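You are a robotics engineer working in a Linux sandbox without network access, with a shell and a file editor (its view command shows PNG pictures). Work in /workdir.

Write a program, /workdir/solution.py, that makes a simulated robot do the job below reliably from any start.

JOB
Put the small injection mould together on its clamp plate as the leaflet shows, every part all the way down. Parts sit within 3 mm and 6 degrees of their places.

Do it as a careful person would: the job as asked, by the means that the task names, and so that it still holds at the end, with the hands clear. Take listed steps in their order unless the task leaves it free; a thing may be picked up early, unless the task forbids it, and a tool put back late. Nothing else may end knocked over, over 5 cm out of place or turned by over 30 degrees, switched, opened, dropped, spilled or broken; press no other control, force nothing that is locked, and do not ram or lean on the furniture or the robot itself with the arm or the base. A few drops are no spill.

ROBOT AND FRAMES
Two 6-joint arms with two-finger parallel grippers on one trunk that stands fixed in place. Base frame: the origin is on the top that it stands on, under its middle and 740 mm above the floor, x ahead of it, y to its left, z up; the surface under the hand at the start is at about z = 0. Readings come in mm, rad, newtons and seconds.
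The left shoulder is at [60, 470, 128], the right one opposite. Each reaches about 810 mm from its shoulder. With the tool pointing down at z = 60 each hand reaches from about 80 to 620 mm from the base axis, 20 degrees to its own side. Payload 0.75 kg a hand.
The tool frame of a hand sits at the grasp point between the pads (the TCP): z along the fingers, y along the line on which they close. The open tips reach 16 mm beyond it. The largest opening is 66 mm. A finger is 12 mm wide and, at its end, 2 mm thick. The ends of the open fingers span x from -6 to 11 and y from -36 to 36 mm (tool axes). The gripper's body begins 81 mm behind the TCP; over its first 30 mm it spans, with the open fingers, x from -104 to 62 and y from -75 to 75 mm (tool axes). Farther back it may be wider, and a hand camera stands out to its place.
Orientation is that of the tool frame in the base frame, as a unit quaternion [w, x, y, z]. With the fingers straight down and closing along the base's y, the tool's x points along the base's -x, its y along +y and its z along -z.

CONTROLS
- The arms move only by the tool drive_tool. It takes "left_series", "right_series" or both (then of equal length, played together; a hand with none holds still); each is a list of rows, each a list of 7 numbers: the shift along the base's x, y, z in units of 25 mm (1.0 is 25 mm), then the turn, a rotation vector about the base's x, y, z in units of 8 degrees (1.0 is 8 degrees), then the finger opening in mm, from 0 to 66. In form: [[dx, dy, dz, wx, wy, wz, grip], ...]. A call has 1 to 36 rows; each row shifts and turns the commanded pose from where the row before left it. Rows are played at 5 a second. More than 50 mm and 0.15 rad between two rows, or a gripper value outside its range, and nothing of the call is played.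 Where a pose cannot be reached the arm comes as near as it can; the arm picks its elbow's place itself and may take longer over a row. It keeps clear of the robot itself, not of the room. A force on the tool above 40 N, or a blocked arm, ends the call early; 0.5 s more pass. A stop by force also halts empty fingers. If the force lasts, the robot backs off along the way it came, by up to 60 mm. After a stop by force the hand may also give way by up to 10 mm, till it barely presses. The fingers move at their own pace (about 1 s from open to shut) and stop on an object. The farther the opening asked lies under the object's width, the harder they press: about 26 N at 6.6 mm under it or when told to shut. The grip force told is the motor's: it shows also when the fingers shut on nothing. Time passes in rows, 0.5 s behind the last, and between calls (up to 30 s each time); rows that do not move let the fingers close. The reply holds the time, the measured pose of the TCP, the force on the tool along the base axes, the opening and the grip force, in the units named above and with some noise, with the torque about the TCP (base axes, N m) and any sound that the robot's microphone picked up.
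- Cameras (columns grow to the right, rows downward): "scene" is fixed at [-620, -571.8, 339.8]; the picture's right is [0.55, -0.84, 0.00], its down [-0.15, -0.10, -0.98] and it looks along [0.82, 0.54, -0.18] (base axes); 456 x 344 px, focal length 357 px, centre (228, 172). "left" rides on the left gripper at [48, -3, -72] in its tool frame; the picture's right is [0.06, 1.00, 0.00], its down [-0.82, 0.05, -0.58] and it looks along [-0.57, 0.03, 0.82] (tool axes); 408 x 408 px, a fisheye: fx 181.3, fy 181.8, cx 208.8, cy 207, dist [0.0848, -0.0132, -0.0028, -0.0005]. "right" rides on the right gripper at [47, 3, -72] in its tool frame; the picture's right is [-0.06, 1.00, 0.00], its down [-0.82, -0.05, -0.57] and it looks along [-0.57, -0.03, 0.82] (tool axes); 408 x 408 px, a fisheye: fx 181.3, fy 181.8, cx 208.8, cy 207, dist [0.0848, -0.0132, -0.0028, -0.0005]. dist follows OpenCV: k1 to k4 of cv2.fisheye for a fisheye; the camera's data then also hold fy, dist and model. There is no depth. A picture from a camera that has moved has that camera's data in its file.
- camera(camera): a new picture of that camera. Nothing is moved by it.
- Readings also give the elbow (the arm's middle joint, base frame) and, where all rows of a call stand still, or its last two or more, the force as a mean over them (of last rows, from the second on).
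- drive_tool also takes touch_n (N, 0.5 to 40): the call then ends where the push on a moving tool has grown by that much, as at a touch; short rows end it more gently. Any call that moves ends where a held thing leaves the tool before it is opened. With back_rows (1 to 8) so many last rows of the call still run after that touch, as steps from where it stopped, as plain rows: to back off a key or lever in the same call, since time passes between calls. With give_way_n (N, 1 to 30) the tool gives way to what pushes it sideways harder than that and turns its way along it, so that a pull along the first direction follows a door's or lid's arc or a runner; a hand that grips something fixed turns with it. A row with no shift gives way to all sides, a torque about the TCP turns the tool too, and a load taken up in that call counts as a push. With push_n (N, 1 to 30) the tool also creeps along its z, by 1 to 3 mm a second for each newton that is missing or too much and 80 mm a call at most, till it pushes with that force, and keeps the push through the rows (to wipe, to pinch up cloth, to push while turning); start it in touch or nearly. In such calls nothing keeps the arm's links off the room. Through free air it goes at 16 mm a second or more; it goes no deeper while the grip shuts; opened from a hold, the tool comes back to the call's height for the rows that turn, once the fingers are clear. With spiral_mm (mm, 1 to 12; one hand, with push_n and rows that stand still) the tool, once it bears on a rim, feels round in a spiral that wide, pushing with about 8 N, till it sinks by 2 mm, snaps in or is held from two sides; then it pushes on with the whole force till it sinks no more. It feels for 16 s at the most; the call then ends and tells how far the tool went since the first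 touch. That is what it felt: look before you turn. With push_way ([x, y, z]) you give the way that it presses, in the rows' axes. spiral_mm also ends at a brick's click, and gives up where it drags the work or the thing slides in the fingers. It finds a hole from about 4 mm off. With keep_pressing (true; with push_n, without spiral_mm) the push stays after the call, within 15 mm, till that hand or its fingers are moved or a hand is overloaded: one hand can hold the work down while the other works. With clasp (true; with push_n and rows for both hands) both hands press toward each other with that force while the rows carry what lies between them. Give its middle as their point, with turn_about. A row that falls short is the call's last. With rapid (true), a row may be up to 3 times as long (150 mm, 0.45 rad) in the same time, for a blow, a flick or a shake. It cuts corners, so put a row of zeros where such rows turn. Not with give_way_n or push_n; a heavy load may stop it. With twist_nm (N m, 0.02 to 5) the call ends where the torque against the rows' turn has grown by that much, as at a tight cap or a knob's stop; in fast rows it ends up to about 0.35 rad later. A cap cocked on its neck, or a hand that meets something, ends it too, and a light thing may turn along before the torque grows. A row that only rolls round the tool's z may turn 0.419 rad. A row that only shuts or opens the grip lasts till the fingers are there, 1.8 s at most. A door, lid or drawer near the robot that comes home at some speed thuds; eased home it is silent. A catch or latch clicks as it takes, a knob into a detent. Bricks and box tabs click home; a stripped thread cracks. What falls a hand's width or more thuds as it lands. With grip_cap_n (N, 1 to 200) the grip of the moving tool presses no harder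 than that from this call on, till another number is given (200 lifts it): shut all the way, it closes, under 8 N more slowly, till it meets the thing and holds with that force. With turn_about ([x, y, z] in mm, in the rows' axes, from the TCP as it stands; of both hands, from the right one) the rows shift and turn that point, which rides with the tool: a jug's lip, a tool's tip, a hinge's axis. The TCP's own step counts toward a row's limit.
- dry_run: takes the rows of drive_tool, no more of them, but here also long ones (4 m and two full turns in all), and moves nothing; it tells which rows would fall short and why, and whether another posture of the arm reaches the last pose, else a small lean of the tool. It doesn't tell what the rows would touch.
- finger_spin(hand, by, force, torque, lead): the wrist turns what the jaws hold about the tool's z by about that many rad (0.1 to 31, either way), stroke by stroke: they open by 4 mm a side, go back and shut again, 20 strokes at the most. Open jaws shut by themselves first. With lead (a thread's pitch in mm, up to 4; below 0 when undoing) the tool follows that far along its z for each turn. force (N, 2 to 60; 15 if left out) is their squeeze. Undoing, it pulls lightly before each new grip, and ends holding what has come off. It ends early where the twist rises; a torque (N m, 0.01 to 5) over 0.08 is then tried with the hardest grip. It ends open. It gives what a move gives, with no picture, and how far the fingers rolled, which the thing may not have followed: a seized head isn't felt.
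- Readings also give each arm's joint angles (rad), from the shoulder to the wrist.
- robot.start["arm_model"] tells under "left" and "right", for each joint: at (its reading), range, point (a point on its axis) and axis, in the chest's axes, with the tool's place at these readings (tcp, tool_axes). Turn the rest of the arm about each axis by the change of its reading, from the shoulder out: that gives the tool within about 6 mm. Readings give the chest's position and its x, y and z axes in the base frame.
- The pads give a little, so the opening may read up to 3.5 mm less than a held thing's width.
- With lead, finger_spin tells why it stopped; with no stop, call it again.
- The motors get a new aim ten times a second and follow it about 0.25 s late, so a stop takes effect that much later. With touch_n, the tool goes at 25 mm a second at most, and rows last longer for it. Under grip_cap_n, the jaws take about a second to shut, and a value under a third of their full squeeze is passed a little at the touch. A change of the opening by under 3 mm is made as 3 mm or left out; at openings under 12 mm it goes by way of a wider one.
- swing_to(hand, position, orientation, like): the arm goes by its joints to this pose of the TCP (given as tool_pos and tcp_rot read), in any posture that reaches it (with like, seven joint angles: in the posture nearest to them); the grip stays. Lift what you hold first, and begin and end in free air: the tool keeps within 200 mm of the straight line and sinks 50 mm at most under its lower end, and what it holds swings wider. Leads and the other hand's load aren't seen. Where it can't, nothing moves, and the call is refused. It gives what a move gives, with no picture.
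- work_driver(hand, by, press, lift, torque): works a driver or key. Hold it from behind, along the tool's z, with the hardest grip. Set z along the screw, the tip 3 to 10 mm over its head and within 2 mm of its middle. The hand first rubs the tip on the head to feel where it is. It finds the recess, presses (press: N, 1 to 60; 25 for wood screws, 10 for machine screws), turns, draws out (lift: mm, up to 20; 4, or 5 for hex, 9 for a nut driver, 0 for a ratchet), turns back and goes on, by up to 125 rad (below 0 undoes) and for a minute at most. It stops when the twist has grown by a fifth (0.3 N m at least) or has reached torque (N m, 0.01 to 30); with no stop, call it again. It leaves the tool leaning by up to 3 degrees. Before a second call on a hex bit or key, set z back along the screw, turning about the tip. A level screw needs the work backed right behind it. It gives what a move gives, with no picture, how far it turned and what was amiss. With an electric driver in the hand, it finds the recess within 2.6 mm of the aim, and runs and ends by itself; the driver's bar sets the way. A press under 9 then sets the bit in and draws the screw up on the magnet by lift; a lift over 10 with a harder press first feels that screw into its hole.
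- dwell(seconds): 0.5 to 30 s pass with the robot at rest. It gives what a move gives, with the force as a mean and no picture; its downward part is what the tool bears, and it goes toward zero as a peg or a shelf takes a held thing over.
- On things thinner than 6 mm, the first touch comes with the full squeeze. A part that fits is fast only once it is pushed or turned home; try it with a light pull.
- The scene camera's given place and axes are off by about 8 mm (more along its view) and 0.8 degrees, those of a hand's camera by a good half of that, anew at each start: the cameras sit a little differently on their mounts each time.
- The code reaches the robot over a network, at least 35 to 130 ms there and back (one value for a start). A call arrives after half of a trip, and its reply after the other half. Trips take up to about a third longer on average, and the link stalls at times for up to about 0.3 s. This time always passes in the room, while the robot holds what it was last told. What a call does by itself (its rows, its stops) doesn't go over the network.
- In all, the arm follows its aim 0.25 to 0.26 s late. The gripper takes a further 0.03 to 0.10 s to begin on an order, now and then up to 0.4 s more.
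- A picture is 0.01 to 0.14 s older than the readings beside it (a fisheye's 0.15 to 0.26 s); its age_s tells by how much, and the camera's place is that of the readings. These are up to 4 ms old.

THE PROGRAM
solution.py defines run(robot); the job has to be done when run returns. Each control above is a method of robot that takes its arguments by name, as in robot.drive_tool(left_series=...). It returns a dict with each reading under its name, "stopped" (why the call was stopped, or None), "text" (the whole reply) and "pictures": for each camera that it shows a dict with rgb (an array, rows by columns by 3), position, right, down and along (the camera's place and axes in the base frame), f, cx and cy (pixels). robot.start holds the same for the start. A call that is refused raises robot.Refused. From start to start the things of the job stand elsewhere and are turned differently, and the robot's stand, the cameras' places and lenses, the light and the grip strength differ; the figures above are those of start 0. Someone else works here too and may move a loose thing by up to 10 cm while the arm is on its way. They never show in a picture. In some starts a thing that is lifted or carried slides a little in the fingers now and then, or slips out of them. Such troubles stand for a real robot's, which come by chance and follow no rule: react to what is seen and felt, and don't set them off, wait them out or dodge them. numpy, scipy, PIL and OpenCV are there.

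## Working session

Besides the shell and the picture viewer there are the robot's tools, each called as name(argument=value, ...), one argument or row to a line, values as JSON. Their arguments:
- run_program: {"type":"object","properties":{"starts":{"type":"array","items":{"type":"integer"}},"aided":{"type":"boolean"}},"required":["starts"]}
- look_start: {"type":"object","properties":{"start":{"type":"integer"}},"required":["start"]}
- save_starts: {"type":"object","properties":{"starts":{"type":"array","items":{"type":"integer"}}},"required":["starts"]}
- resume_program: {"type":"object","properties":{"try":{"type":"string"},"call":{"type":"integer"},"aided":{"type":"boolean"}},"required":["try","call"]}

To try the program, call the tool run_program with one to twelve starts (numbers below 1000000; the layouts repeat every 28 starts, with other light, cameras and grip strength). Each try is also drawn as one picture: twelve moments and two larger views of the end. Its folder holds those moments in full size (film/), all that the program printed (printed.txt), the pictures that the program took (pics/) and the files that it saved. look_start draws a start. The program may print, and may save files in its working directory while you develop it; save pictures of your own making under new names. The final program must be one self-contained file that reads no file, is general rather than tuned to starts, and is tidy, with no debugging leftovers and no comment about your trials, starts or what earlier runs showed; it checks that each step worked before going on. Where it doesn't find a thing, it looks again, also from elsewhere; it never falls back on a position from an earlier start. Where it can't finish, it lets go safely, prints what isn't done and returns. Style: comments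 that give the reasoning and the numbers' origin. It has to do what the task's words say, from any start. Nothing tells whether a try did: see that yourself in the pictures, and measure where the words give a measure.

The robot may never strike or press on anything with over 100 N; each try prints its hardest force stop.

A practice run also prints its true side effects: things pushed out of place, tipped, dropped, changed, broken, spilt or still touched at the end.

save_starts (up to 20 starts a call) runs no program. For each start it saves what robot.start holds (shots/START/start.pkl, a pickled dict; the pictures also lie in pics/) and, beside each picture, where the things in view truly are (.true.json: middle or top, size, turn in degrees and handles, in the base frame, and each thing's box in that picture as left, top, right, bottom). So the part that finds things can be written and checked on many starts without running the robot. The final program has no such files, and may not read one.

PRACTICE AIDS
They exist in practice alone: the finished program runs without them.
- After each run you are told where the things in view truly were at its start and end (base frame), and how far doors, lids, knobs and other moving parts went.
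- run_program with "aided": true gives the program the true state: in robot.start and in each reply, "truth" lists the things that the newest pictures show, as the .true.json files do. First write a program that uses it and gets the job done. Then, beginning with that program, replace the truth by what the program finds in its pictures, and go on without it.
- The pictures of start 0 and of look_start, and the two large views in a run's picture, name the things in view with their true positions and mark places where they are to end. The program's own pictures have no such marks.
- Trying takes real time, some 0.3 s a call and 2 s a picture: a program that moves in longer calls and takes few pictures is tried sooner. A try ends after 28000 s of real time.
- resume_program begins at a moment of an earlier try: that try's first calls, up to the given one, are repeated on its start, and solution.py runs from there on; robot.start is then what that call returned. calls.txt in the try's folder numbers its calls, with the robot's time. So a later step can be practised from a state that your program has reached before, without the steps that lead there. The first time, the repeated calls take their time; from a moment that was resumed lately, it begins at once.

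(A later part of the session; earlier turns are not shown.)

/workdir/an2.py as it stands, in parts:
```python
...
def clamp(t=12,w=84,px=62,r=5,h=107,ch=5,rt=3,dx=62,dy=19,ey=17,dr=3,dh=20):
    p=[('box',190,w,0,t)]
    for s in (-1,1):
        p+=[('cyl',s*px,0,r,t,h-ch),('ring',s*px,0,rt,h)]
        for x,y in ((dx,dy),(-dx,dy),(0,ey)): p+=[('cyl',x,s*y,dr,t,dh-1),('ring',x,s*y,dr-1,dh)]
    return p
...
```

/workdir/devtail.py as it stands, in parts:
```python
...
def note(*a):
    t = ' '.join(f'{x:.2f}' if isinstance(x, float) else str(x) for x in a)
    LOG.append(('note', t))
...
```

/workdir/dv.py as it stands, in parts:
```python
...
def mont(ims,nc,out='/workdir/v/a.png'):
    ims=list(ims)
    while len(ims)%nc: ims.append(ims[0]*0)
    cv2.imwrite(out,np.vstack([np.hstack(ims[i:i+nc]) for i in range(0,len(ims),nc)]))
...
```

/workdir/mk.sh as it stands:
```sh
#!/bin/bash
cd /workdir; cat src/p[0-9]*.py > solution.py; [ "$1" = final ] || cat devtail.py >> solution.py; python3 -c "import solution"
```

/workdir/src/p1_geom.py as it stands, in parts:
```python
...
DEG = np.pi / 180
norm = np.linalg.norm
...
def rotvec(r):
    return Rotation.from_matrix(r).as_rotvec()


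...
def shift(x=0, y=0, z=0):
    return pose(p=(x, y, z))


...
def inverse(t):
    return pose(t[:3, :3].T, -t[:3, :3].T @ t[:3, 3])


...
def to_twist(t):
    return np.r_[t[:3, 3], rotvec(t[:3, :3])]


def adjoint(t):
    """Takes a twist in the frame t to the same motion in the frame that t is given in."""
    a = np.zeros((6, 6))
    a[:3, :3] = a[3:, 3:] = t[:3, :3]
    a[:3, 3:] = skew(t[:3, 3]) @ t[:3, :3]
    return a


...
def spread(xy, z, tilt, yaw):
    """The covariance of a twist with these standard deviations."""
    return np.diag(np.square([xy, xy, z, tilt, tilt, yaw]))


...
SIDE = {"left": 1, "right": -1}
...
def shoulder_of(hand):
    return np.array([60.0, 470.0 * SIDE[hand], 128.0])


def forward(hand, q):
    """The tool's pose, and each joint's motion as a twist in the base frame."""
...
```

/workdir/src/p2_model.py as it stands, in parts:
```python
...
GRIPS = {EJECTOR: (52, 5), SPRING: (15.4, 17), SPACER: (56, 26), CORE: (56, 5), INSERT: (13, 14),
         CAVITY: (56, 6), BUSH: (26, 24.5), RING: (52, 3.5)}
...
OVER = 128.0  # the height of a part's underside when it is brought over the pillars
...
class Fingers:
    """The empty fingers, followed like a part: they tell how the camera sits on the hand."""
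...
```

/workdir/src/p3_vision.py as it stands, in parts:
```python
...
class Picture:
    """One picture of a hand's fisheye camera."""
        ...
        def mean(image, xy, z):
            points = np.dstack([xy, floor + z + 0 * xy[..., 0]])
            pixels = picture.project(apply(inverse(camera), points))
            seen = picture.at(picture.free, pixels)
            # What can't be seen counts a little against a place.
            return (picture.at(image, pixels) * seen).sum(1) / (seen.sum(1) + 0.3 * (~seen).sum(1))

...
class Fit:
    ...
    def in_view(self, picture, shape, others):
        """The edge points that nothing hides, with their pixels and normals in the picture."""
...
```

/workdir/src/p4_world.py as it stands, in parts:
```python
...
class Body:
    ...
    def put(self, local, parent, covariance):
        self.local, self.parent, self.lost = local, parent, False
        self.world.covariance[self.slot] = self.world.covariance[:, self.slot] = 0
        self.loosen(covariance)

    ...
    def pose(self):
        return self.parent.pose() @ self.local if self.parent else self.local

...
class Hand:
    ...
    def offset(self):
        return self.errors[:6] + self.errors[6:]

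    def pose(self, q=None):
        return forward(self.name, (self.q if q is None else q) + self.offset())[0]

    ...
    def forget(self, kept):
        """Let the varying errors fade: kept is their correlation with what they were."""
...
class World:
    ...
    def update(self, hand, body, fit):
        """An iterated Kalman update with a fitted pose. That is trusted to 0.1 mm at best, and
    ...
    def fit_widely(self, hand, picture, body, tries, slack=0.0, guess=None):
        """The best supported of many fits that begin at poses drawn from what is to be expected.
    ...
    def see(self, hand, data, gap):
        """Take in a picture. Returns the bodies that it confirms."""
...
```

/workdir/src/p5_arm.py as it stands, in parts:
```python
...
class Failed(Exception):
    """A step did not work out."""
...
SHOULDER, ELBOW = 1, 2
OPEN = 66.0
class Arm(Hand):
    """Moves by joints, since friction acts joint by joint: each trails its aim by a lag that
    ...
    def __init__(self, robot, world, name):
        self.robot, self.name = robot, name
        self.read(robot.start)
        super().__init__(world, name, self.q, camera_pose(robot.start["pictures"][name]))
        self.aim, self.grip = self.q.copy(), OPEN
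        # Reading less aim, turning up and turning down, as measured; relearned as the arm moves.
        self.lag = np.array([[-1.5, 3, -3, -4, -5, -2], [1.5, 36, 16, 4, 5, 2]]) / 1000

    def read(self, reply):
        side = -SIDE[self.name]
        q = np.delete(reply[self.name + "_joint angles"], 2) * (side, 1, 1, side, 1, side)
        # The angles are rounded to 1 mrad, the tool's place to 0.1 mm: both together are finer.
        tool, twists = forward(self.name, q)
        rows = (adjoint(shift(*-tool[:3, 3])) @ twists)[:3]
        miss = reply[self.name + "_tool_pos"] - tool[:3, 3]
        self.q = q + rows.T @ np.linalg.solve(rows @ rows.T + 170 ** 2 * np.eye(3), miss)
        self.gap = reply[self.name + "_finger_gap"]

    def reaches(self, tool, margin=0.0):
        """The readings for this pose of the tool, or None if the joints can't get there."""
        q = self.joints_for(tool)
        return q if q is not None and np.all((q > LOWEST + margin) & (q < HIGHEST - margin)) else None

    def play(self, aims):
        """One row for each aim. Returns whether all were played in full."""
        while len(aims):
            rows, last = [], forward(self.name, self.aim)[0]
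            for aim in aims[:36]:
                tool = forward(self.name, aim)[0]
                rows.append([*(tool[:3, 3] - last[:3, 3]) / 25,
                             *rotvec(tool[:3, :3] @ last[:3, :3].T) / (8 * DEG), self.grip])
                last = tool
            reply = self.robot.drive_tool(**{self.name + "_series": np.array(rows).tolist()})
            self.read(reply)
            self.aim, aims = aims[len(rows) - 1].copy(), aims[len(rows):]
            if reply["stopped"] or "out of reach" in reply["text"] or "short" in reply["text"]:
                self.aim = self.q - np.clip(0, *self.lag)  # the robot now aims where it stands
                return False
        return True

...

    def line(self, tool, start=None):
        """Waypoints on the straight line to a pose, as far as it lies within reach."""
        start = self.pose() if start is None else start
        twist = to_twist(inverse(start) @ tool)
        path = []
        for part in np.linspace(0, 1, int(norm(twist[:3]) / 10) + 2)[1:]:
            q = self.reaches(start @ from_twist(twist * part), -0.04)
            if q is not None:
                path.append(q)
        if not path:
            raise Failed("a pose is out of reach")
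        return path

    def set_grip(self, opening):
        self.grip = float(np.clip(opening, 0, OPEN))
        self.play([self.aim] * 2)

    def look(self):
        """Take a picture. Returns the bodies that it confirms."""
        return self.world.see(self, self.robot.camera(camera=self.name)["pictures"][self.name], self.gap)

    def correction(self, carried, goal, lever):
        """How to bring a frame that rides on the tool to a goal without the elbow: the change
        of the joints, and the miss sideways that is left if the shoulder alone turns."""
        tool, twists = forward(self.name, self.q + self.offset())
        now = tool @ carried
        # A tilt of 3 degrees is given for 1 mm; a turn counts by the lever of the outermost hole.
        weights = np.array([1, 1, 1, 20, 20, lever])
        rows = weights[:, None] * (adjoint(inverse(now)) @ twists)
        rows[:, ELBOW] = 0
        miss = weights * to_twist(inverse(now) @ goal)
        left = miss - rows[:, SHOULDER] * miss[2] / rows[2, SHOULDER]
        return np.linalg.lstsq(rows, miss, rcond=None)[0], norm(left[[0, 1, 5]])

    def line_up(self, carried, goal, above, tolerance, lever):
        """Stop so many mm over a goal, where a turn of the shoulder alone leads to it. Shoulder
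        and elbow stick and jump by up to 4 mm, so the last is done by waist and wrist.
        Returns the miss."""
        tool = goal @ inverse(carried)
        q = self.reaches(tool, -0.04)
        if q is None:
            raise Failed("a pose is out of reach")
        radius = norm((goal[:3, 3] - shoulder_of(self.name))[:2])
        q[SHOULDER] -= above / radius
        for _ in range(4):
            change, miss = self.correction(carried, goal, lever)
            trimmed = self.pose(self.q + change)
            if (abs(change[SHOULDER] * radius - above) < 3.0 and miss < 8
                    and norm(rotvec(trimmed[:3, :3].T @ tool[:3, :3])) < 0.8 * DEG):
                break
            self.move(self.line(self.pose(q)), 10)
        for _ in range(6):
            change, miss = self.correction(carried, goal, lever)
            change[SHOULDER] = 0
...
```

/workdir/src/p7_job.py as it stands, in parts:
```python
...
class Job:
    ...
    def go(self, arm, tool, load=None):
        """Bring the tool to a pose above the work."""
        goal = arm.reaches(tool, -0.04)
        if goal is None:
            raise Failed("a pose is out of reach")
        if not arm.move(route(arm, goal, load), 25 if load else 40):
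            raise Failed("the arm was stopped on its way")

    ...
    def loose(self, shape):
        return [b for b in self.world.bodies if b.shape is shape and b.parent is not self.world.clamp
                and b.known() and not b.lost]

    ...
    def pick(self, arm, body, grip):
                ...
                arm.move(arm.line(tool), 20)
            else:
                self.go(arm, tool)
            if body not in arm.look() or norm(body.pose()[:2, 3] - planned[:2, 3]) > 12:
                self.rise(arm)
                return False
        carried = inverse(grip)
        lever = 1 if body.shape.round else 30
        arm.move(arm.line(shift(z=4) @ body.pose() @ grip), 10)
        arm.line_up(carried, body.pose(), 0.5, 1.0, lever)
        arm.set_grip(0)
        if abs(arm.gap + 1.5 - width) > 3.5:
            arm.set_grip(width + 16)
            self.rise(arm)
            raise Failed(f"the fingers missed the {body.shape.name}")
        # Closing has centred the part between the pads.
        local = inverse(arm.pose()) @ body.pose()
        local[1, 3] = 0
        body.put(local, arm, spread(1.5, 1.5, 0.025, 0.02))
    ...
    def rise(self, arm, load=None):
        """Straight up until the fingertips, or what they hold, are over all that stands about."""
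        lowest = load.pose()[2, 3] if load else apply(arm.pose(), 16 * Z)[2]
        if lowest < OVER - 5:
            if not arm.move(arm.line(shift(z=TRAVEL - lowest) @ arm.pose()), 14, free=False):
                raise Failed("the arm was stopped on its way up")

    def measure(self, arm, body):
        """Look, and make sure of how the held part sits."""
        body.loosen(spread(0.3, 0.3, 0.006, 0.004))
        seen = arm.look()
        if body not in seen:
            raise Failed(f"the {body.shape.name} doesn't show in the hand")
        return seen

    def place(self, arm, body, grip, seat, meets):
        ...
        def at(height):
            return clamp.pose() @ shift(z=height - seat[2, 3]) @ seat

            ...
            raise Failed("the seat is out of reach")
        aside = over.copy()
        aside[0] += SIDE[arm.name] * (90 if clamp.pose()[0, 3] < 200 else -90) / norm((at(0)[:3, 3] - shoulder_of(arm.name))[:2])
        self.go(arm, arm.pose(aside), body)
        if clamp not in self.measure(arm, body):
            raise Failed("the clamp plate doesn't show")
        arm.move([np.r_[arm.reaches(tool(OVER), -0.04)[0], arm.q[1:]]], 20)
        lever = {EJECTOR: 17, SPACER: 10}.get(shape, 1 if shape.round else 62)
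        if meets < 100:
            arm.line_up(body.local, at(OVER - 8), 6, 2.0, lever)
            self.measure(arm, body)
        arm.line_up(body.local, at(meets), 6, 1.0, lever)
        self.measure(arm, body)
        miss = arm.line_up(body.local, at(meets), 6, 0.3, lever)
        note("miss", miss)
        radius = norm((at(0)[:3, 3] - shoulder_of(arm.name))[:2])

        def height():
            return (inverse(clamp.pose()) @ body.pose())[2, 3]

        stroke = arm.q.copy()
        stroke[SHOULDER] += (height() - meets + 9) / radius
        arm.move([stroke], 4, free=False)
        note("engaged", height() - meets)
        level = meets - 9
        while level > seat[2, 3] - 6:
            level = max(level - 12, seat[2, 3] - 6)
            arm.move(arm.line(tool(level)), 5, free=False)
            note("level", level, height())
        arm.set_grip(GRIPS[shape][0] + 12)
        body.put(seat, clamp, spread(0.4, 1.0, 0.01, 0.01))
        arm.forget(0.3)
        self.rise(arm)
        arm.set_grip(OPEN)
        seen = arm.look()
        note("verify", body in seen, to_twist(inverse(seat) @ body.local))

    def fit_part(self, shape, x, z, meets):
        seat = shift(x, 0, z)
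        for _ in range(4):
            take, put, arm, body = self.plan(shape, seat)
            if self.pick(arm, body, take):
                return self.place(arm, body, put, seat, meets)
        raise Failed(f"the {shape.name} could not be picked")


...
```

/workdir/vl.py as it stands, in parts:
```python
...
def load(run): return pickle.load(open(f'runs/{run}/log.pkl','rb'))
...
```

```bash
cd /workdir && cat > an14.py <<'E'
import pickle,numpy as np,glob,sys
f=lambda v:' '.join(f'{x:5.1f}' for x in v)
for r in sorted(glob.glob(f'runs/{sys.argv[1]}*')):
    o=pickle.load(open(r+'/out.pkl','rb'));print(r)
    for k in dict.fromkeys((e[0],e[1]) for e in o):
        L=np.array([e[2] for e in o if e[:2]==k])*1e3
        print(f'{k[0]:5s} {k[1]:6s}',f(L.mean(0)),'|',f(L.std(0)))
E
python3 an14.py 012
```

```text
runs/012_start2
light step     1.4  -2.8   8.6  -0.5  -2.1   0.6 |   1.6   0.3   0.8   3.3   2.8   1.2
light exc1     2.8  -2.7   8.8   0.3   0.2   4.1 |   1.4   0.3   0.3   1.9   3.3   3.3
light exc2     2.7  -1.0   6.2   0.5   2.3   4.3 |   1.7   1.4   1.8   1.4   3.3   2.8
light exc2b    2.2   0.2   5.5  -0.4   0.4   3.5 |   0.8   0.3   0.5   1.5   3.5   2.7
light dith     0.0   0.1   7.1  -1.5  -4.1   0.6 |   0.4   0.2   0.8   1.0   2.0   1.9
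light dith2    0.6   0.3   7.3  -0.3  -5.3   1.0 |   0.8   0.1   1.6   1.4   3.2   2.0
light dith3    1.3   0.4   4.6  -0.8  -2.7   0.1 |   1.1   0.3   1.4   0.9   1.8   1.5
light over     1.7   0.3  10.6  -2.5  -5.5   0.9 |   1.0   0.1   0.2   1.1   2.1   2.1
all   step     1.1   4.5   9.9  -2.6  -4.5   2.1 |   1.4   3.7   2.7   2.0   2.8   2.2
all   exc1     3.1   2.1  13.3   2.3   0.8   3.1 |   1.0   3.5   3.4   1.7   2.4   2.7
all   exc2     1.6 -12.0  19.5   3.3  -0.7   1.6 |   1.4   3.4   4.7   2.2   4.2   2.8
all   exc2b    2.2 -10.2  16.6   1.6   1.9   0.9 |   2.0   2.3   3.0   2.3   2.4   4.0
all   dith     0.5   2.5   8.7  -0.7  -2.1  -0.3 |   1.0   3.3   3.6   0.9   2.3   1.5
all   dith2    2.6   8.6   7.6  -1.7  -3.3   0.7 |   1.7   2.9   3.9   1.1   3.8   2.6
all   dith3    3.1  10.4   9.3  -1.0  -1.0   2.1 |   1.4   1.9   3.7   1.7   2.4   1.4
all   over     6.9  -4.0  13.6  -1.0   0.7   5.9 |   1.2   2.6   3.9   2.0   2.3   1.7
runs/012_start3
light step     7.9  -6.8   5.6 -16.9  11.2   7.8 |   1.7   1.5   1.8   2.3   2.7   2.5
light exc1     9.1  -5.0   3.3 -14.4  13.0  11.3 |   1.1   0.2   1.0   1.5   2.8   2.3
light exc2     8.8  -4.1  -0.1 -14.7  14.4  12.6 |   1.2   0.3   0.8   2.3   2.5   2.8
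light exc2b    8.1  -4.3   0.2 -14.2  13.3  10.2 |   0.9   0.2   0.6   2.1   4.6   1.9
light dith     6.6  -2.5  -0.4 -17.5   8.9   7.9 |   0.5   1.0   0.3   2.4   2.9   1.7
light dith2    6.5  -1.6   1.2 -18.5   5.6   9.6 |   0.7   0.2   2.0   2.1   3.0   2.9
light dith3    6.2  -1.7   3.6 -17.8   6.5   6.2 |   0.4   0.2   0.7   1.1   1.6   1.6
light over     5.8  -1.6   3.2 -19.6   4.6   7.2 |   0.7   0.2   0.3   1.2   2.1   2.4
all   step     3.9   2.4   4.0 -18.5   5.2   5.2 |   1.5   3.6   2.6   2.7   3.8   2.9
all   exc1     6.5  -1.7   8.5 -15.9   9.6   8.2 |   1.1   3.8   2.5   2.2   2.6   2.9
all   exc2     7.0 -12.0  11.7 -15.6  10.7   8.7 |   1.3   2.9   3.9   2.5   4.1   2.0
all   exc2b    8.1  -8.0   7.4 -17.7  11.3   9.7 |   1.5   1.4   3.0   1.9   2.5   2.6
all   dith     5.3   1.8   4.0 -18.2   7.1   5.2 |   0.7   3.4   2.7   1.6   2.3   1.1
all   dith2    5.4   8.4   1.4 -19.4   8.2   7.2 |   1.1   2.4   3.6   1.7   3.9   3.1
all   dith3    5.7  10.6   0.5 -19.8   7.4   7.2 |   0.9   1.0   1.7   2.3   1.2   1.5
all   over     7.6  -3.6   5.3 -21.1   9.7  11.4 |   1.2   1.8   2.9   1.9   3.2   2.3
```

```bash
cd /workdir && python3 - <<'E'
s=open('src/p5_arm.py').read()
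a=s.index("    def play(self");b=s.index("    def line(self")
s=s[:a]+'''    def play(self, aims, **options):
        """One row for each aim and one at rest. Returns whether all were played in full."""
        steps = [self.aim]
        for aim in aims:
            # A jump across the lags can make a row too long.
            a, b = forward(self.name, steps[-1])[0], forward(self.name, aim)[0]
            n = max(norm(b[:3, 3] - a[:3, 3]) / 46, norm(rotvec(a[:3, :3].T @ b[:3, :3])) / 0.14)
            steps.extend(np.linspace(steps[-1], aim, int(n) + 2)[1:])
        tools = [forward(self.name, q)[0] for q in steps + steps[-1:]]
        rows = [[*(b[:3, 3] - a[:3, 3]) / 25, *rotvec(b[:3, :3] @ a[:3, :3].T) / (8 * DEG), self.grip]
                for a, b in zip(tools, tools[1:])]
        for series in np.array_split(rows, (len(rows) + 35) // 36):
            reply = self.robot.drive_tool(**{self.name + "_series": series.tolist()}, **options)
            self.read(reply)
            if reply["stopped"] or "out of reach" in reply["text"] or "short" in reply["text"]:
                self.aim, self.synced = self.q.copy(), False  # the robot now aims about where it is
                return False
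        self.aim = steps[-1].copy()
        return True

    def sync(self):
        """Rows count from the robot's own aim, which is not told; a swing sets it outright."""
        aim = self.q - self.lag.mean(0)
        tool = forward(self.name, aim)[0]
        try:
            self.read(self.robot.swing_to(
                hand=self.name, position=tool[:3, 3].tolist(),
                orientation=np.roll(Rotation.from_matrix(tool[:3, :3]).as_quat(), 1).tolist()))
        except self.robot.Refused:
            return
        self.aim, self.synced = aim, True

    def move(self, path, pace=30.0, **options):
        """Follow joint waypoints at so many mm a row, easing in and out, with the lags added."""
        path = np.vstack([self.q, path])
        tools = [forward(self.name, q)[0] for q in path]
        # A turn of 0.1 rad counts as 30 mm, which keeps both within a row's limits.
        lengths = [max(norm(b[:3, 3] - a[:3, 3]), 300 * np.abs(q - p).max(),
                       300 * norm(rotvec(a[:3, :3].T @ b[:3, :3]))) + 1e-6
                   for a, b, p, q in zip(tools, tools[1:], path, path[1:])]
        ends = np.r_[0, np.cumsum(lengths)]
        n = int(ends[-1] / pace) + 3
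        speed = np.minimum(1, np.minimum(np.arange(n) + 0.5, n - 0.5 - np.arange(n)) / 2.5)
        along = np.r_[0, np.cumsum(speed)] / speed.sum() * ends[-1]
        points = np.array([np.interp(along, ends, column) for column in path.T]).T
        aims, lag, way = [], self.resting_lag(), np.zeros(6)
        for point, ahead in zip(points[1:], [*points[4:], *points[-1:].repeat(3, axis=0)]):
            # A joint takes up its slack only for a way that is worth it.
            step = ahead - (points[len(aims)])
            way = np.where(np.abs(step) > 0.003, np.sign(step), way)
            lag = np.select([way > 0, way < 0], self.lag, lag)
            aims.append(point - lag)
        if not self.play(aims, **options):
            return False
        if not options:
            # A load shifts both lags alike; the rest is friction, on the side that was tried.
            way *= np.abs(points[-1] - points[0]) > 0.008
            surprise = np.select([way > 0, way < 0], self.q - self.aim - self.lag, 0)
            self.lag += surprise * (0.25 + 0.25 * np.array([way > 0, way < 0]))
        return True

    def resting_lag(self):
        """For a joint that is to stand: well inside its two lags, where nothing shakes it loose."""
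        inset = np.clip((self.lag[1] - self.lag[0]) / 2, 0, 0.007)
        lag = self.q - self.aim
        return np.where(np.isin(range(6), (SHOULDER, ELBOW)),
                        np.clip(lag, self.lag[0] + inset, self.lag[1] - inset), lag)

    def nudge(self, change):
        """Turn waist and wrist by small angles. A joint that sticks breaks loose by a jump of
        several mrad, but shaken with a fading swing it lands within 1 or 2 mrad."""
        shaken = change != 0
        aim = self.q + change - np.where(shaken, self.lag.mean(0), self.resting_lag())
        swing = np.array([8, 0, 0, 15, 22, 15]) / 1000 * shaken
        if self.play([aim + swing * k for k in (1.2, -1.1, 0.9, -0.75, 0.6, -0.45, 0.3, -0.15, 0)]):
            self.lag += 0.6 * shaken * (self.q - self.aim - self.lag.mean(0))

'''+s[b:]
a=s.index("    def set_grip(self")
s=s[:a]+'''    def set_grip(self, opening):
        self.grip = float(np.clip(opening, 0, OPEN))
        self.play([self.aim])

    def look(self):
        """Take a picture. Returns the bodies that it confirms."""
        return self.world.see(self, self.robot.camera(camera=self.name)["pictures"][self.name], self.gap)

    def correction(self, carried, goal, lever, still=(ELBOW,)):
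        """How to bring a frame that rides on the tool to a goal while some joints stay still:
        the change of the joints, how high the frame is over the goal, and the miss sideways
        that is left if the shoulder alone turns."""
        tool, twists = forward(self.name, self.q + self.offset())
        now = tool @ carried
        # A tilt of 3 degrees is given for 1 mm; a turn counts by the lever of the outermost hole.
        weights = np.array([1, 1, 1, 20, 20, lever])
        rows = weights[:, None] * (adjoint(inverse(now)) @ twists)
        rows[:, still] = 0
        miss = weights * to_twist(inverse(now) @ goal)
        left = miss - rows[:, SHOULDER] * miss[2] / rows[2, SHOULDER]
        change = np.linalg.solve(rows.T @ rows + np.eye(6), rows.T @ miss)
        return change, -miss[2], norm(left[[0, 1, 5]])

    def sink(self, carried, depth, **options):
        """Lower a frame that rides on the tool by turning the shoulder alone."""
        tool, twists = forward(self.name, self.q + self.offset())
        rate = (adjoint(shift(*-(tool @ carried)[:3, 3])) @ twists)[2, SHOULDER]
        return self.move([self.q - np.eye(6)[SHOULDER] * depth / rate], 4, **options)

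    def line_up(self, carried, goal, lever, tolerance):
        """Stop about 6 mm over a goal, where a turn of the shoulder alone leads to it. Shoulder
        and elbow land up to 4 mm off, so the last is done by waist and wrist. Returns the miss."""
        tool = goal @ inverse(carried)
        q = self.reaches(tool, -0.04)
        if q is None:
            raise Failed("a pose is out of reach")
        radius = norm((goal[:3, 3] - shoulder_of(self.name))[:2])
        q[SHOULDER] -= 7 / radius
        for _ in range(3):
            change, height, miss = self.correction(carried, goal, lever)
            lean = norm(rotvec(self.pose(self.q + change)[:3, :3].T @ tool[:3, :3]))
            if 2.5 < height < 12 and miss < 8 and lean < 1.0 * DEG:
                break
            self.move(self.line(self.pose(q)), 10)
        for attempt in range(6):
            # The waist's long lever makes it coarse: it is left alone once it is near.
            near = attempt and abs(self.correction(carried, goal, lever)[0][0]) * radius < 1.5
            change, _, miss = self.correction(carried, goal, lever, (0, ELBOW) if near else (ELBOW,))
            change[SHOULDER] = 0
            if miss < tolerance and np.abs(change).max() < 0.014:
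                break
            self.nudge(change * (np.abs(change) * (radius, 0, 0, 200, 200, max(lever, 20)) > tolerance / 3))
        return self.correction(carried, goal, lever)[2]

'''
s=s.replace("self.aim, self.grip = self.q.copy(), OPEN","self.aim, self.synced, self.grip = self.q.copy(), False, OPEN")
s=s.replace("[[-1.5, 3, -3, -4, -5, -2], [1.5, 36, 16, 4, 5, 2]]","[[-2, 2, -2, -3, -4, -3], [2, 40, 15, 3, 4, 3]]")
open('src/p5_arm.py','w').write(s)

s=open('src/p7_job.py').read()
s=s.replace('''        goal = arm.reaches(tool, -0.04)
        if goal is None:''','''        if not arm.synced:
            arm.sync()
        goal = arm.reaches(tool, -0.04)
        if goal is None:''')
s=s.replace('''        arm.move(arm.line(shift(z=4) @ body.pose() @ grip), 10)
        arm.line_up(carried, body.pose(), 0.5, 1.0, lever)
''','''        note("pick miss", arm.line_up(carried, shift(z=body.shape.outline[2] - GRIPS[body.shape][1]) @ body.pose(), lever, 1.5))
        arm.move(arm.line(shift(z=5) @ body.pose() @ grip), 8)
        for _ in range(3):
            height = arm.correction(carried, body.pose(), lever)[1]
            if height < 1.5 or not arm.sink(carried, height, touch_n=10):
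                break
        note("pick off", to_twist(inverse(body.pose()) @ arm.pose() @ carried) * (1, 1, 1, 57, 57, 57))
''')
s=s.replace("14, free=False)","14, touch_n=None)").replace(", touch_n=None)",")")
a=s.index("        if meets < 100:");b=s.index("    def fit_part")
s=s[:a]+'''        if meets < 100:
            arm.line_up(body.local, at(OVER - 8), lever, 3.0)
            self.measure(arm, body)
        arm.line_up(body.local, at(meets), lever, 1.5)
        self.measure(arm, body)
        miss = arm.line_up(body.local, at(meets), lever, 0.5)

        def height():
            return (inverse(clamp.pose()) @ body.pose())[2, 3]

        note("miss", miss, "height", height() - meets)
        done = arm.sink(body.local, height() - meets + 6, touch_n=10)
        note("engaged", done, height() - meets, arm.force)
        if done:
            done = arm.move(arm.line(tool(seat[2, 3] - 8)), 4, touch_n=10)
            note("lowered", done, height() - seat[2, 3], arm.force)
        arm.set_grip(GRIPS[shape][0] + 12)
        note("released", height() - seat[2, 3], arm.force)
        body.put(seat, clamp, spread(0.4, 1.0, 0.01, 0.01))
        arm.forget(0.3)
        self.rise(arm)
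        arm.grip = OPEN
        arm.move([arm.q + np.eye(6)[0] * (aside[0] - over[0]) * 0.7])
        seen = arm.look()
        note("verify", body in seen, to_twist(inverse(seat) @ body.local) * (1, 1, 1, 57, 57, 57))

'''+s[b:]
open('src/p7_job.py','w').write(s)
s=open('src/p5_arm.py').read()
s=s.replace('''        self.gap = reply[self.name + "_finger_gap"]''','''        self.gap, self.force = reply[self.name + "_finger_gap"], np.array(reply[self.name + "_force"])''')
open('src/p5_arm.py','w').write(s)
E
./mk.sh
```

```text
(no output)
```

run_program(
  starts=[2,3,6,12],
  aided=true,
)

```text
start 2: the program ran to its end; ended at 348 s after 178 calls; force stops 0; side effects: md core is still touched; picture: runs/013_start2/film.png
truly, at the start (base frame, mm): mould clamp plate middle [133.0, -3.0, 54.0], turned 96.0 degrees; spacer block middle [238.0, -124.0, 22.0], turned 87.0 degrees; spacer block middle [249.0, -206.0, 22.0], turned 69.0 degrees; ejector pin plate middle [145.0, -273.0, 39.0], turned 74.0 degrees; return spring middle [264.0, 166.0, 31.0], turned 105.0 degrees; return spring middle [253.0, 203.0, 31.0], turned 105.0 degrees; core plate middle [17.0, -162.0, 10.0], turned 100.0 degrees; core insert middle [165.0, 197.0, 12.0], turned 84.0 degrees; cavity plate middle [32.0, 252.0, 11.0], turned 106.0 degrees; sprue bush middle [242.0, 243.0, 30.0], turned 105.0 degrees; locating ring middle [169.0, 314.0, 6.0], turned 97.0 degrees; parts block middle [252.0, 207.0, 13.0], turned 105.0 degrees
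truly, at the end (base frame, mm): mould clamp plate middle [133.0, -3.0, 54.0], turned 96.0 degrees; spacer block middle [127.0, 58.0, 38.0], turned 96.0 degrees; spacer block middle [140.0, -65.0, 38.0], turned 96.0 degrees; ejector pin plate middle [134.0, -3.0, 55.0], turned 96.0 degrees; return spring middle [129.0, 35.0, 45.0], turned 91.0 degrees; return spring middle [137.0, -40.0, 45.0], turned 90.0 degrees; core plate middle [257.0, -480.0, 283.0], turned 31.0 degrees; core insert middle [76.0, 130.0, 12.0], turned 79.0 degrees; core insert middle [165.0, 197.0, 12.0], turned 84.0 degrees; cavity plate middle [32.0, 252.0, 11.0], turned 106.0 degrees; sprue bush middle [242.0, 245.0, 30.0], turned 105.0 degrees; locating ring middle [169.0, 314.0, 6.0], turned 97.0 degrees; parts block middle [252.0, 209.0, 13.0], turned 105.0 degrees
Not done: the clamp plate doesn't show

start 3: the program ran to its end; ended at 53 s after 25 calls; force stops 0; side effects: md ejector is still touched; picture: runs/013_start3/film.png
truly, at the start (base frame, mm): mould clamp plate middle [135.0, -5.0, 54.0], turned -78.0 degrees; spacer block middle [3.0, 128.0, 22.0], turned -98.0 degrees; spacer block middle [39.0, 251.0, 22.0], turned -56.0 degrees; ejector pin plate middle [148.0, 224.0, 39.0], turned -115.0 degrees; return spring middle [48.0, -207.0, 31.0], turned -99.0 degrees; return spring middle [42.0, -245.0, 31.0], turned -99.0 degrees; core plate middle [265.0, 140.0, 10.0], turned -108.0 degrees; core insert middle [157.0, -140.0, 12.0], turned -68.0 degrees; core insert middle [104.0, -147.0, 12.0], turned -60.0 degrees; cavity plate middle [261.0, -240.0, 11.0], turned -111.0 degrees; sprue bush middle [36.0, -286.0, 30.0], turned -99.0 degrees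; locating ring middle [152.0, -314.0, 6.0], turned -87.0 degrees; mould leaflet middle [456.0, 64.0, 133.0], turned -85.0 degrees; parts block middle [42.0, -249.0, 13.0], turned -99.0 degrees
truly, at the end (base frame, mm): mould clamp plate middle [135.0, -5.0, 54.0], turned -78.0 degrees; spacer block middle [3.0, 128.0, 22.0], turned -98.0 degrees; spacer block middle [39.0, 251.0, 22.0], turned -56.0 degrees; ejector pin plate middle [234.0, 490.0, 305.0], turned -32.0 degrees; return spring middle [48.0, -207.0, 31.0], turned -99.0 degrees; return spring middle [42.0, -245.0, 31.0], turned -99.0 degrees; core plate middle [265.0, 140.0, 10.0], turned -108.0 degrees; core insert middle [157.0, -140.0, 12.0], turned -68.0 degrees; core insert middle [104.0, -147.0, 12.0], turned -60.0 degrees; cavity plate middle [261.0, -240.0, 11.0], turned -111.0 degrees; sprue bush middle [36.0, -286.0, 30.0], turned -99.0 degrees; locating ring middle [152.0, -314.0, 6.0], turned -87.0 degrees; parts block middle [42.0, -249.0, 13.0], turned -99.0 degrees; brass bush middle [606.0, -512.0, 15.0], turned 0.0 degrees
Not done: the ejector pin plate doesn't show in the hand

start 6: the program ran to its end; ended at 392 s after 197 calls; force stops 0; side effects: md core is still touched; picture: runs/013_start6/film.png
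truly, at the start (base frame, mm): mould clamp plate middle [167.0, 16.0, 54.0], turned -91.0 degrees; spacer block middle [75.0, 105.0, 22.0], turned -59.0 degrees; spacer block middle [36.0, 268.0, 22.0], turned -82.0 degrees; ejector pin plate middle [123.0, 207.0, 39.0], turned -69.0 degrees; return spring middle [15.0, -194.0, 31.0], turned -105.0 degrees; return spring middle [5.0, -231.0, 31.0], turned -105.0 degrees; core plate middle [247.0, 263.0, 10.0], turned -120.0 degrees; core insert middle [166.0, -186.0, 12.0], turned -68.0 degrees; core insert middle [12.0, -98.0, 12.0], turned -123.0 degrees; cavity plate middle [266.0, -251.0, 11.0], turned -86.0 degrees; sprue bush middle [-6.0, -272.0, 30.0], turned -105.0 degrees; locating ring middle [183.0, -273.0, 6.0], turned -84.0 degrees; mould leaflet middle [458.0, 13.0, 133.0], turned -92.0 degrees; parts block middle [4.0, -235.0, 13.0], turned -105.0 degrees
truly, at the end (base frame, mm): mould clamp plate middle [166.0, 16.0, 54.0], turned -91.0 degrees; spacer block middle [165.0, -46.0, 38.0], turned -92.0 degrees; spacer block middle [168.0, 78.0, 38.0], turned -91.0 degrees; ejector pin plate middle [166.0, 16.0, 55.0], turned -92.0 degrees; return spring middle [167.0, 53.0, 45.0], turned -116.0 degrees; core plate middle [256.0, 480.0, 280.0], turned -31.0 degrees; core insert middle [166.0, -186.0, 12.0], turned -68.0 degrees; core insert middle [12.0, -98.0, 12.0], turned -123.0 degrees; cavity plate middle [266.0, -251.0, 11.0], turned -86.0 degrees; sprue bush middle [-4.0, -273.0, 30.0], turned -107.0 degrees; locating ring middle [183.0, -273.0, 6.0], turned -84.0 degrees; parts block middle [7.0, -236.0, 13.0], turned -107.0 degrees
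Not done: the clamp plate doesn't show

start 12: the program ran to its end; ended at 52 s after 26 calls; force stops 0; side effects: md ejector is still touched; picture: runs/013_start12/film.png
truly, at the start (base frame, mm): mould clamp plate middle [155.0, -26.0, 54.0], turned 104.0 degrees; spacer block middle [262.0, -169.0, 22.0], turned 74.0 degrees; spacer block middle [212.0, -223.0, 22.0], turned 98.0 degrees; ejector pin plate middle [101.0, -265.0, 39.0], turned 97.0 degrees; return spring middle [245.0, 210.0, 31.0], turned 81.0 degrees; return spring middle [251.0, 248.0, 31.0], turned 81.0 degrees; core plate middle [21.0, -172.0, 10.0], turned 94.0 degrees; core insert middle [174.0, 179.0, 12.0], turned 127.0 degrees; core insert middle [167.0, 133.0, 12.0], turned 99.0 degrees; cavity plate middle [29.0, 159.0, 11.0], turned 92.0 degrees; sprue bush middle [258.0, 289.0, 30.0], turned 81.0 degrees; locating ring middle [174.0, 289.0, 6.0], turned 88.0 degrees; parts block middle [252.0, 252.0, 13.0], turned 81.0 degrees
truly, at the end (base frame, mm): mould clamp plate middle [155.0, -26.0, 54.0], turned 104.0 degrees; spacer block middle [262.0, -169.0, 22.0], turned 74.0 degrees; spacer block middle [212.0, -223.0, 22.0], turned 98.0 degrees; ejector pin plate middle [244.0, -490.0, 308.0], turned 30.0 degrees; return spring middle [245.0, 210.0, 31.0], turned 81.0 degrees; return spring middle [251.0, 248.0, 31.0], turned 81.0 degrees; core plate middle [21.0, -172.0, 10.0], turned 94.0 degrees; core insert middle [174.0, 179.0, 12.0], turned 127.0 degrees; core insert middle [167.0, 133.0, 12.0], turned 99.0 degrees; cavity plate middle [29.0, 159.0, 11.0], turned 92.0 degrees; sprue bush middle [258.0, 289.0, 30.0], turned 81.0 degrees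; locating ring middle [174.0, 289.0, 6.0], turned 88.0 degrees; parts block middle [252.0, 252.0, 13.0], turned 81.0 degrees
Not done: the clamp plate doesn't show
```

```bash
cd /workdir; grep -v "held\|  look" runs/013_start2/notes.txt | cut -c1-250; for s in 2 3 6 12; do echo == $s; tail -6 runs/013_start$s/notes.txt | cut -c1-200; done
```

```text
PLAN ejector pin plate 0.00 right pitch 0.00 at [ 140.58 -274.48] clamp [133.92  -2.97]
pick miss 0.31
pick off [-2.38  0.34  0.15 -0.01  1.22  0.03]
miss 0.08 height 5.59
engaged True -3.14 [ 0.  -1.4 -0.4]
ODD 40 stopped in row 6 (right hand): the force on the tool changed by as much as was asked; the commanded pose now lies on the row's line, as far along as the tool got ["stopped in row 6 (right hand): the force on the tool changed by as much as was 
lowered False 0.94 [0.5 4.1 4.5]
released 1.03 [-0.3 -3.7 -1.5]
verify True [-0.12 -0.2   0.18  1.01  0.18  0.08]
PLAN return spring 38.00 left pitch 0.00 at [266.63 163.93] clamp [133.67  -2.75]
pick miss 1.31
pick off [-0.39 -0.94  0.51 -0.09 -0.38  0.07]
miss 0.15 height 7.65
engaged True -5.30 [-0.8  2.9  1. ]
ODD 76 stopped in row 16 (left hand): the force on the tool changed by as much as was asked; the commanded pose now lies on the row's line, as far along as the tool got ["stopped in row 16 (left hand): the force on the tool changed by as much as was 
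lowered False -0.87 [ 0.7 -2.2  4.5]
released -0.88 [ 0.  -3.1  0.7]
verify True [ 0.11 -0.07 -0.21  0.07  0.07  0.  ]
PLAN return spring -38.00 left pitch 0.00 at [256.72 200.74] clamp [133.27  -4.45]
pick miss 0.78
pick off [ 1.22 -0.49  0.22  0.36 -0.39  0.51]
miss 0.47 height 5.12
engaged True -6.24 [0.4 0.4 1.8]
ODD 102 stopped in row 15 (left hand): the force on the tool changed by as much as was asked; the commanded pose now lies on the row's line, as far along as the tool got ["stopped in row 15 (left hand): the force on the tool changed by as much as was
lowered False -1.52 [-1.1  4.3 -1.7]
released -1.53 [ 0.8 -0.5  0.3]
verify True [ 0.22  0.05 -0.18  0.1   0.05 -0.  ]
PLAN spacer block 62.00 right pitch 8.00 at [ 236.29 -128.07] clamp [133.5   -4.95]
pick miss 1.48
pick off [-0.11  0.87 -1.    0.3   0.46 -0.15]
miss 0.95 height -1.12
engaged True -2.23 [-0.8 -0.4 -2.9]
lowered True 0.72 [-0.5 -3.1  0.9]
released 0.70 [-0.1  2.1  2.9]
verify True [-0.01  0.29  0.31 -0.16  0.   -0.32]
PLAN spacer block -62.00 right pitch 0.00 at [ 246.52 -210.22] clamp [133.53  -4.59]
pick miss 0.88
pick off [0.67 0.24 0.99 0.09 0.34 0.39]
miss 0.34 height 5.04
engaged True -8.12 [ 0.4 -4.3 -5.1]
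ODD 160 stopped in row 24 (right hand): the force on the tool changed by as much as was asked; the commanded pose now lies on the row's line, as far along as the tool got ["stopped in row 24 (right hand): the force on the tool changed by as much as w
lowered False 0.18 [-0.8 -0.2  3.5]
released 0.14 [ 0.7  3.  -0.7]
verify True [ 0.06  0.12  0.3  -0.09  0.    0.01]
PLAN core plate 0.00 right pitch 0.00 at [  13.41 -162.27] clamp [133.41  -4.3 ]
pick miss 0.99
pick off [-1.72 -0.8   0.61 -0.12  0.55  0.14]
== 2
pick miss 0.99
pick off [-1.72 -0.8   0.61 -0.12  0.55  0.14]
  look 175 r copl:0.93/0.4
    held [ 1.01  0.06 20.  ] [-0.2   0.03  0.03] gap 55.90
  look 177 r copl:0.98/0.3 spbl:0.90/0.4 resp:0.94/1.3
    held [ 1.01  0.08 19.98] [-0.3   0.04  0.05] gap 55.90
== 3
  look 16 l copl?:0.94/5.1 ejpl:0.92/4.5 spbl:0.81/1.3 spbl:0.81/0.8
  look 18 l ejpl:0.98/2.5 spbl:0.79/0.6
pick miss 0.61
pick off [ 2.3  -0.07  0.32  0.28 -0.57 -0.02]
  look 24 l ejpl?:0.38/5.1 copl:0.94/2.3 spbl?:0.19/0.9 spbl:0.80/0.8
    held [ 7.04  0.   21.22] [ 0. -0. -0.] gap 51.80
== 6
pick miss 0.94
pick off [-0.43  0.97  0.75  0.45 -0.19 -0.13]
  look 194 l copl:0.97/0.9
    held [ 3.75  0.28 20.75] [-0.8   0.18  0.15] gap 55.60
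  look 196 l copl:0.94/0.2 spbl:0.93/0.4 resp:0.92/1.2
    held [ 3.8   0.28 20.74] [-0.72  0.21  0.13] gap 55.60
== 12
pick miss 0.26
pick off [-2.72  0.44  0.21  0.27  0.83  0.07]
  look 23 r ejpl:0.88/0.9 spbl:0.86/0.4
    held [ 6.13 -0.05 19.48] [ 0.05 -0.23 -0.09] gap 51.80
  look 25 r ejpl:0.88/0.1 spbl:0.84/1.2
    held [ 6.12 -0.05 19.47] [ 0.03 -0.23 -0.06] gap 51.80
```

```bash
cd /workdir && python3 ov.py 013_start2 177 013_start6 196 013_start12 25 013_start3 24 16 18 -b 10,0,400,300 -s 1.5
```

```text
(no output)
```

View /workdir/v/a.png

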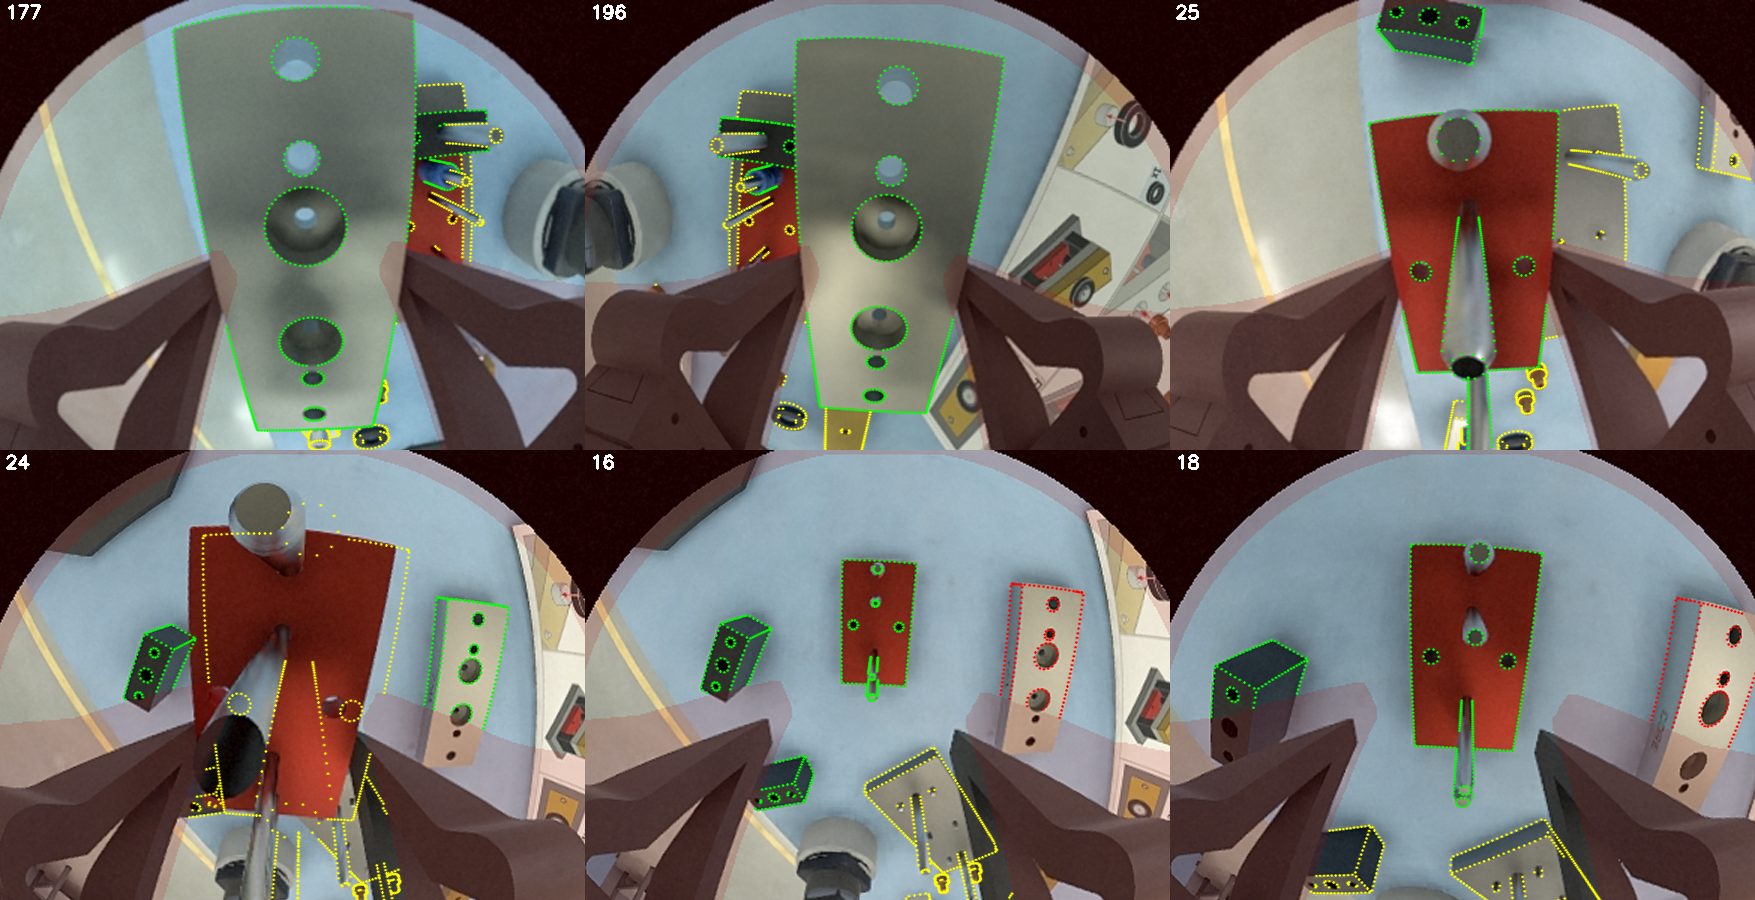

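```bash
cd /workdir && cat > t6.py <<'E'
from dv import *
class FR: pass
def pics():
    for run in sorted(glob.glob('runs/013*')):
        LG=pickle.load(open(run+'/log.pkl','rb'));st=LG[0][1];S={e[1]:e for e in LG if e[0]=='state'}
        for h in SIDE:
            yield run[5:],h,st,[(st['pictures'][h],66)]+[(e[3]['pictures'][h],S[e[4]][5]) for e in LG if e[0]=='call' and e[1]=='camera' and e[2]['camera']==h and S[e[4]][5]>65][:4]
    for run in sorted(glob.glob('runs/009*/log.pkl')):
        LG=pickle.load(open(run,'rb'));st=pickle.load(open('shots/0/start.pkl','rb'))
        for h in SIDE:
            yield run[5:16],h,st,[(e['r']['pictures'][h],66) for e in LG if e['kind']=='pic' and e['h']==h]
if __name__=='__main__':
  for name,h,st,P in pics():
    r=FR();r.start=st;out=[]
    for d,gap in P:
        w=World();a=Arm(r,w,h);a.fingers.shape=Fingers(gap);pic=Picture(d)
        f=w.fit_widely(a,pic,a.fingers,int(sys.argv[1]));w.update(a,a.fingers,f)
        t=to_twist(inverse(a.nominal_mount)@a.camera.local)
        out.append(f'{f.support:.2f}/{f.surprise:.1f}({t[0]:4.1f} {t[1]:4.1f} {t[2]:4.1f})')
    print(name,h[0],*out)
E
python3 t6.py 30
```

```text
013_start12 l 0.70/2.0(-3.5 -0.3  3.6) 0.85/2.0(-3.7 -0.6  4.2) 0.63/2.0(-3.4 -0.2  3.4)
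013_start12 r 0.88/2.1(-1.5  5.1 -1.4) 0.82/2.2(-1.6  5.1 -1.5) 0.82/2.2(-1.5  5.1 -1.6) 0.81/2.1(-1.6  5.1 -1.7) 0.81/1.9(-1.5  4.9 -1.6)
013_start2 l 0.92/1.9(-0.8  3.8 -2.5) 0.89/1.9(-0.8  3.8 -2.6) 0.88/1.9(-0.8  3.8 -2.5) 0.87/2.0(-0.8  3.9 -3.0) 0.89/1.8(-0.8  3.7 -2.7)
013_start2 r 0.70/1.8(-3.3  3.4  2.8) 0.55/1.8(-3.6  2.7  3.4) 0.61/1.8(-3.2  3.5  2.4) 0.60/1.8(-3.2  3.3  2.6) 0.72/1.7(-3.3  3.4  2.7)
013_start3 l 0.38/2.0( 3.2 -3.1 -3.1) 0.31/2.8( 0.5  6.1  4.7) 0.27/2.4( 2.5 -3.8 -2.6) 0.25/3.1( 1.6 -3.3 -5.0) 0.20/2.7( 4.6  4.4 -3.6)
013_start3 r 0.71/2.0( 2.7 -2.1 -5.0) 0.53/1.6( 2.6 -0.6 -6.8) 0.70/1.7( 2.6 -0.5 -7.1)
013_start6 l 0.70/2.3(-0.2  2.5 -10.1) 0.66/2.3(-0.2  2.4 -10.1) 0.70/2.4(-0.2  2.5 -10.4) 0.64/2.3(-0.2  2.4 -10.1) 0.66/2.4(-0.2  2.4 -10.3)
013_start6 r 0.66/1.6( 1.4  1.1 -6.6) 0.69/1.4( 2.4 -0.3 -3.3) 0.85/1.3( 1.6 -0.4 -4.8) 0.60/1.7( 1.4  1.1 -6.8) 0.58/1.6( 1.4  1.0 -6.6)
009_start28 l 0.62/1.8( 3.6 -2.6  2.2) 0.59/1.8( 3.6 -2.5  2.0) 0.46/2.0( 3.4 -1.6  0.7) 0.57/1.8( 3.6 -2.6  2.2)
009_start28 r 0.66/1.6( 0.1  3.3 -5.9) 0.62/1.6( 0.2  3.1 -5.9) 0.86/1.4( 0.1  2.5 -4.8) 0.74/1.5( 0.2  3.1 -5.7)
009_start29 l 0.63/1.7( 2.6 -2.1 -5.5) 0.76/1.6( 2.9 -2.5 -5.3) 0.56/1.9( 2.6 -1.5 -6.5) 0.53/1.8( 2.5 -1.7 -6.2)
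009_start29 r 0.61/2.4(-0.0 -1.7  8.4) 0.58/1.1( 2.1 -0.7  0.7) 0.59/1.1( 2.0 -0.9  1.0) 0.65/1.1( 2.1 -0.6  0.6)
009_start30 l 0.83/1.4( 1.9  3.3  1.7) 0.88/1.4( 1.9  3.2  1.7) 0.87/1.3( 1.9  3.1  1.6) 0.87/1.4( 1.8  3.3  1.7)
009_start30 r 0.72/1.6(-3.7 -1.6 -2.2) 0.69/2.0(-3.3 -1.6 -2.5) 0.71/1.7(-3.6 -1.7 -2.3) 0.66/1.7(-3.5 -1.5 -2.5)
009_start31 l 0.84/2.1( 1.2 -3.9  1.7) 0.89/2.2( 1.2 -3.8  1.9) 0.78/2.2( 1.1 -4.5  2.9) 0.87/2.1( 1.1 -3.9  1.8)
009_start31 r 0.82/1.6(-0.0  1.9  3.4) 0.81/1.6(-0.2  1.9  3.3) 0.89/1.5(-0.1  1.6  3.9) 0.82/1.5( 0.0  1.7  3.6)
009_start32 l
009_start32 r
009_start33 l 0.57/2.0( 4.9 -1.5 -4.3) 0.55/1.9( 4.7 -1.4 -4.5) 0.54/2.8( 4.4 -0.3 -6.0) 0.45/4.2( 1.5  1.5 -15.3)
009_start33 r 0.77/2.3(-1.3  3.4  0.7) 0.69/2.4(-1.4  3.3  0.6) 0.74/2.5(-1.4  3.4  0.7) 0.62/2.1(-0.6  2.2  3.1)
009_start34 l
009_start34 r
009_start35 l
009_start35 r
009_start36 l 0.67/1.7( 3.5  2.4  1.8) 0.82/1.5( 3.4  2.2  2.4) 0.64/1.8( 3.3  2.6  1.7) 0.72/1.5( 3.4  2.2  2.1)
009_start36 r 0.71/1.4( 0.2  2.8 -2.4) 0.62/0.9( 0.2  2.2 -1.7) 0.79/1.5( 0.2  0.7  0.4) 0.66/1.0( 0.3  2.0 -1.5)
009_start37 l 0.69/1.3( 2.0 -1.5  2.9) 0.72/1.4( 2.0 -1.6  3.0) 0.68/1.3( 2.0 -1.4  2.8) 0.72/1.3( 2.0 -1.5  2.8)
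009_start37 r 0.74/1.9(-2.7  1.9 -5.1) 0.80/1.8(-2.9  0.6 -3.5) 0.75/1.6(-2.9  0.6 -3.1) 0.63/2.0(-2.7  1.6 -4.7)
009_start38 l
009_start38 r
009_start39 l 0.86/1.8(-2.8  2.3 -0.2) 0.77/1.8(-2.7  2.0  0.0) 0.84/1.8(-2.8  2.0 -0.2) 0.86/1.9(-2.9  2.3 -0.2)
009_start39 r 0.82/1.8( 0.5  4.5  2.4) 0.75/1.7( 0.3  4.4  2.5) 0.87/1.7( 0.4  4.5  2.5) 0.86/1.8( 0.6  4.5  2.6)
```

```bash
cd /workdir && cat > t7.py <<'E'
from t6 import *
want=[a.split(':') for a in sys.argv[1:]];ims=[]
for name,h,st,P in pics():
    for n,hh,i in want:
        if name.endswith(n) and h[0]==hh:
            d,gap=P[int(i)];r=FR();r.start=st
            w=World();a=Arm(r,w,h);a.fingers.shape=Fingers(gap);pic=Picture(d)
            f=w.fit_widely(a,pic,a.fingers,30)
            im=cv2.resize((255*(pic.rgb[:,:,::-1]/255)**.55).astype(np.uint8),None,fx=2.4,fy=2.4,interpolation=cv2.INTER_CUBIC)
            for u in f.in_view(pic,a.fingers.shape,[])[1]: cv2.circle(im,tuple(((u+.5)*2.4*16-8).round().astype(int)),14,(0,255,0),-1,cv2.LINE_AA,4)
            ims.append(im[330:900,40:940])
import os;os.remove('v/a.png');mont(ims,2)
E
python3 t7.py 013_start3:l:1 013_start6:l:1 start33:l:1 start29:r:1
```

```text
(no output)
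```

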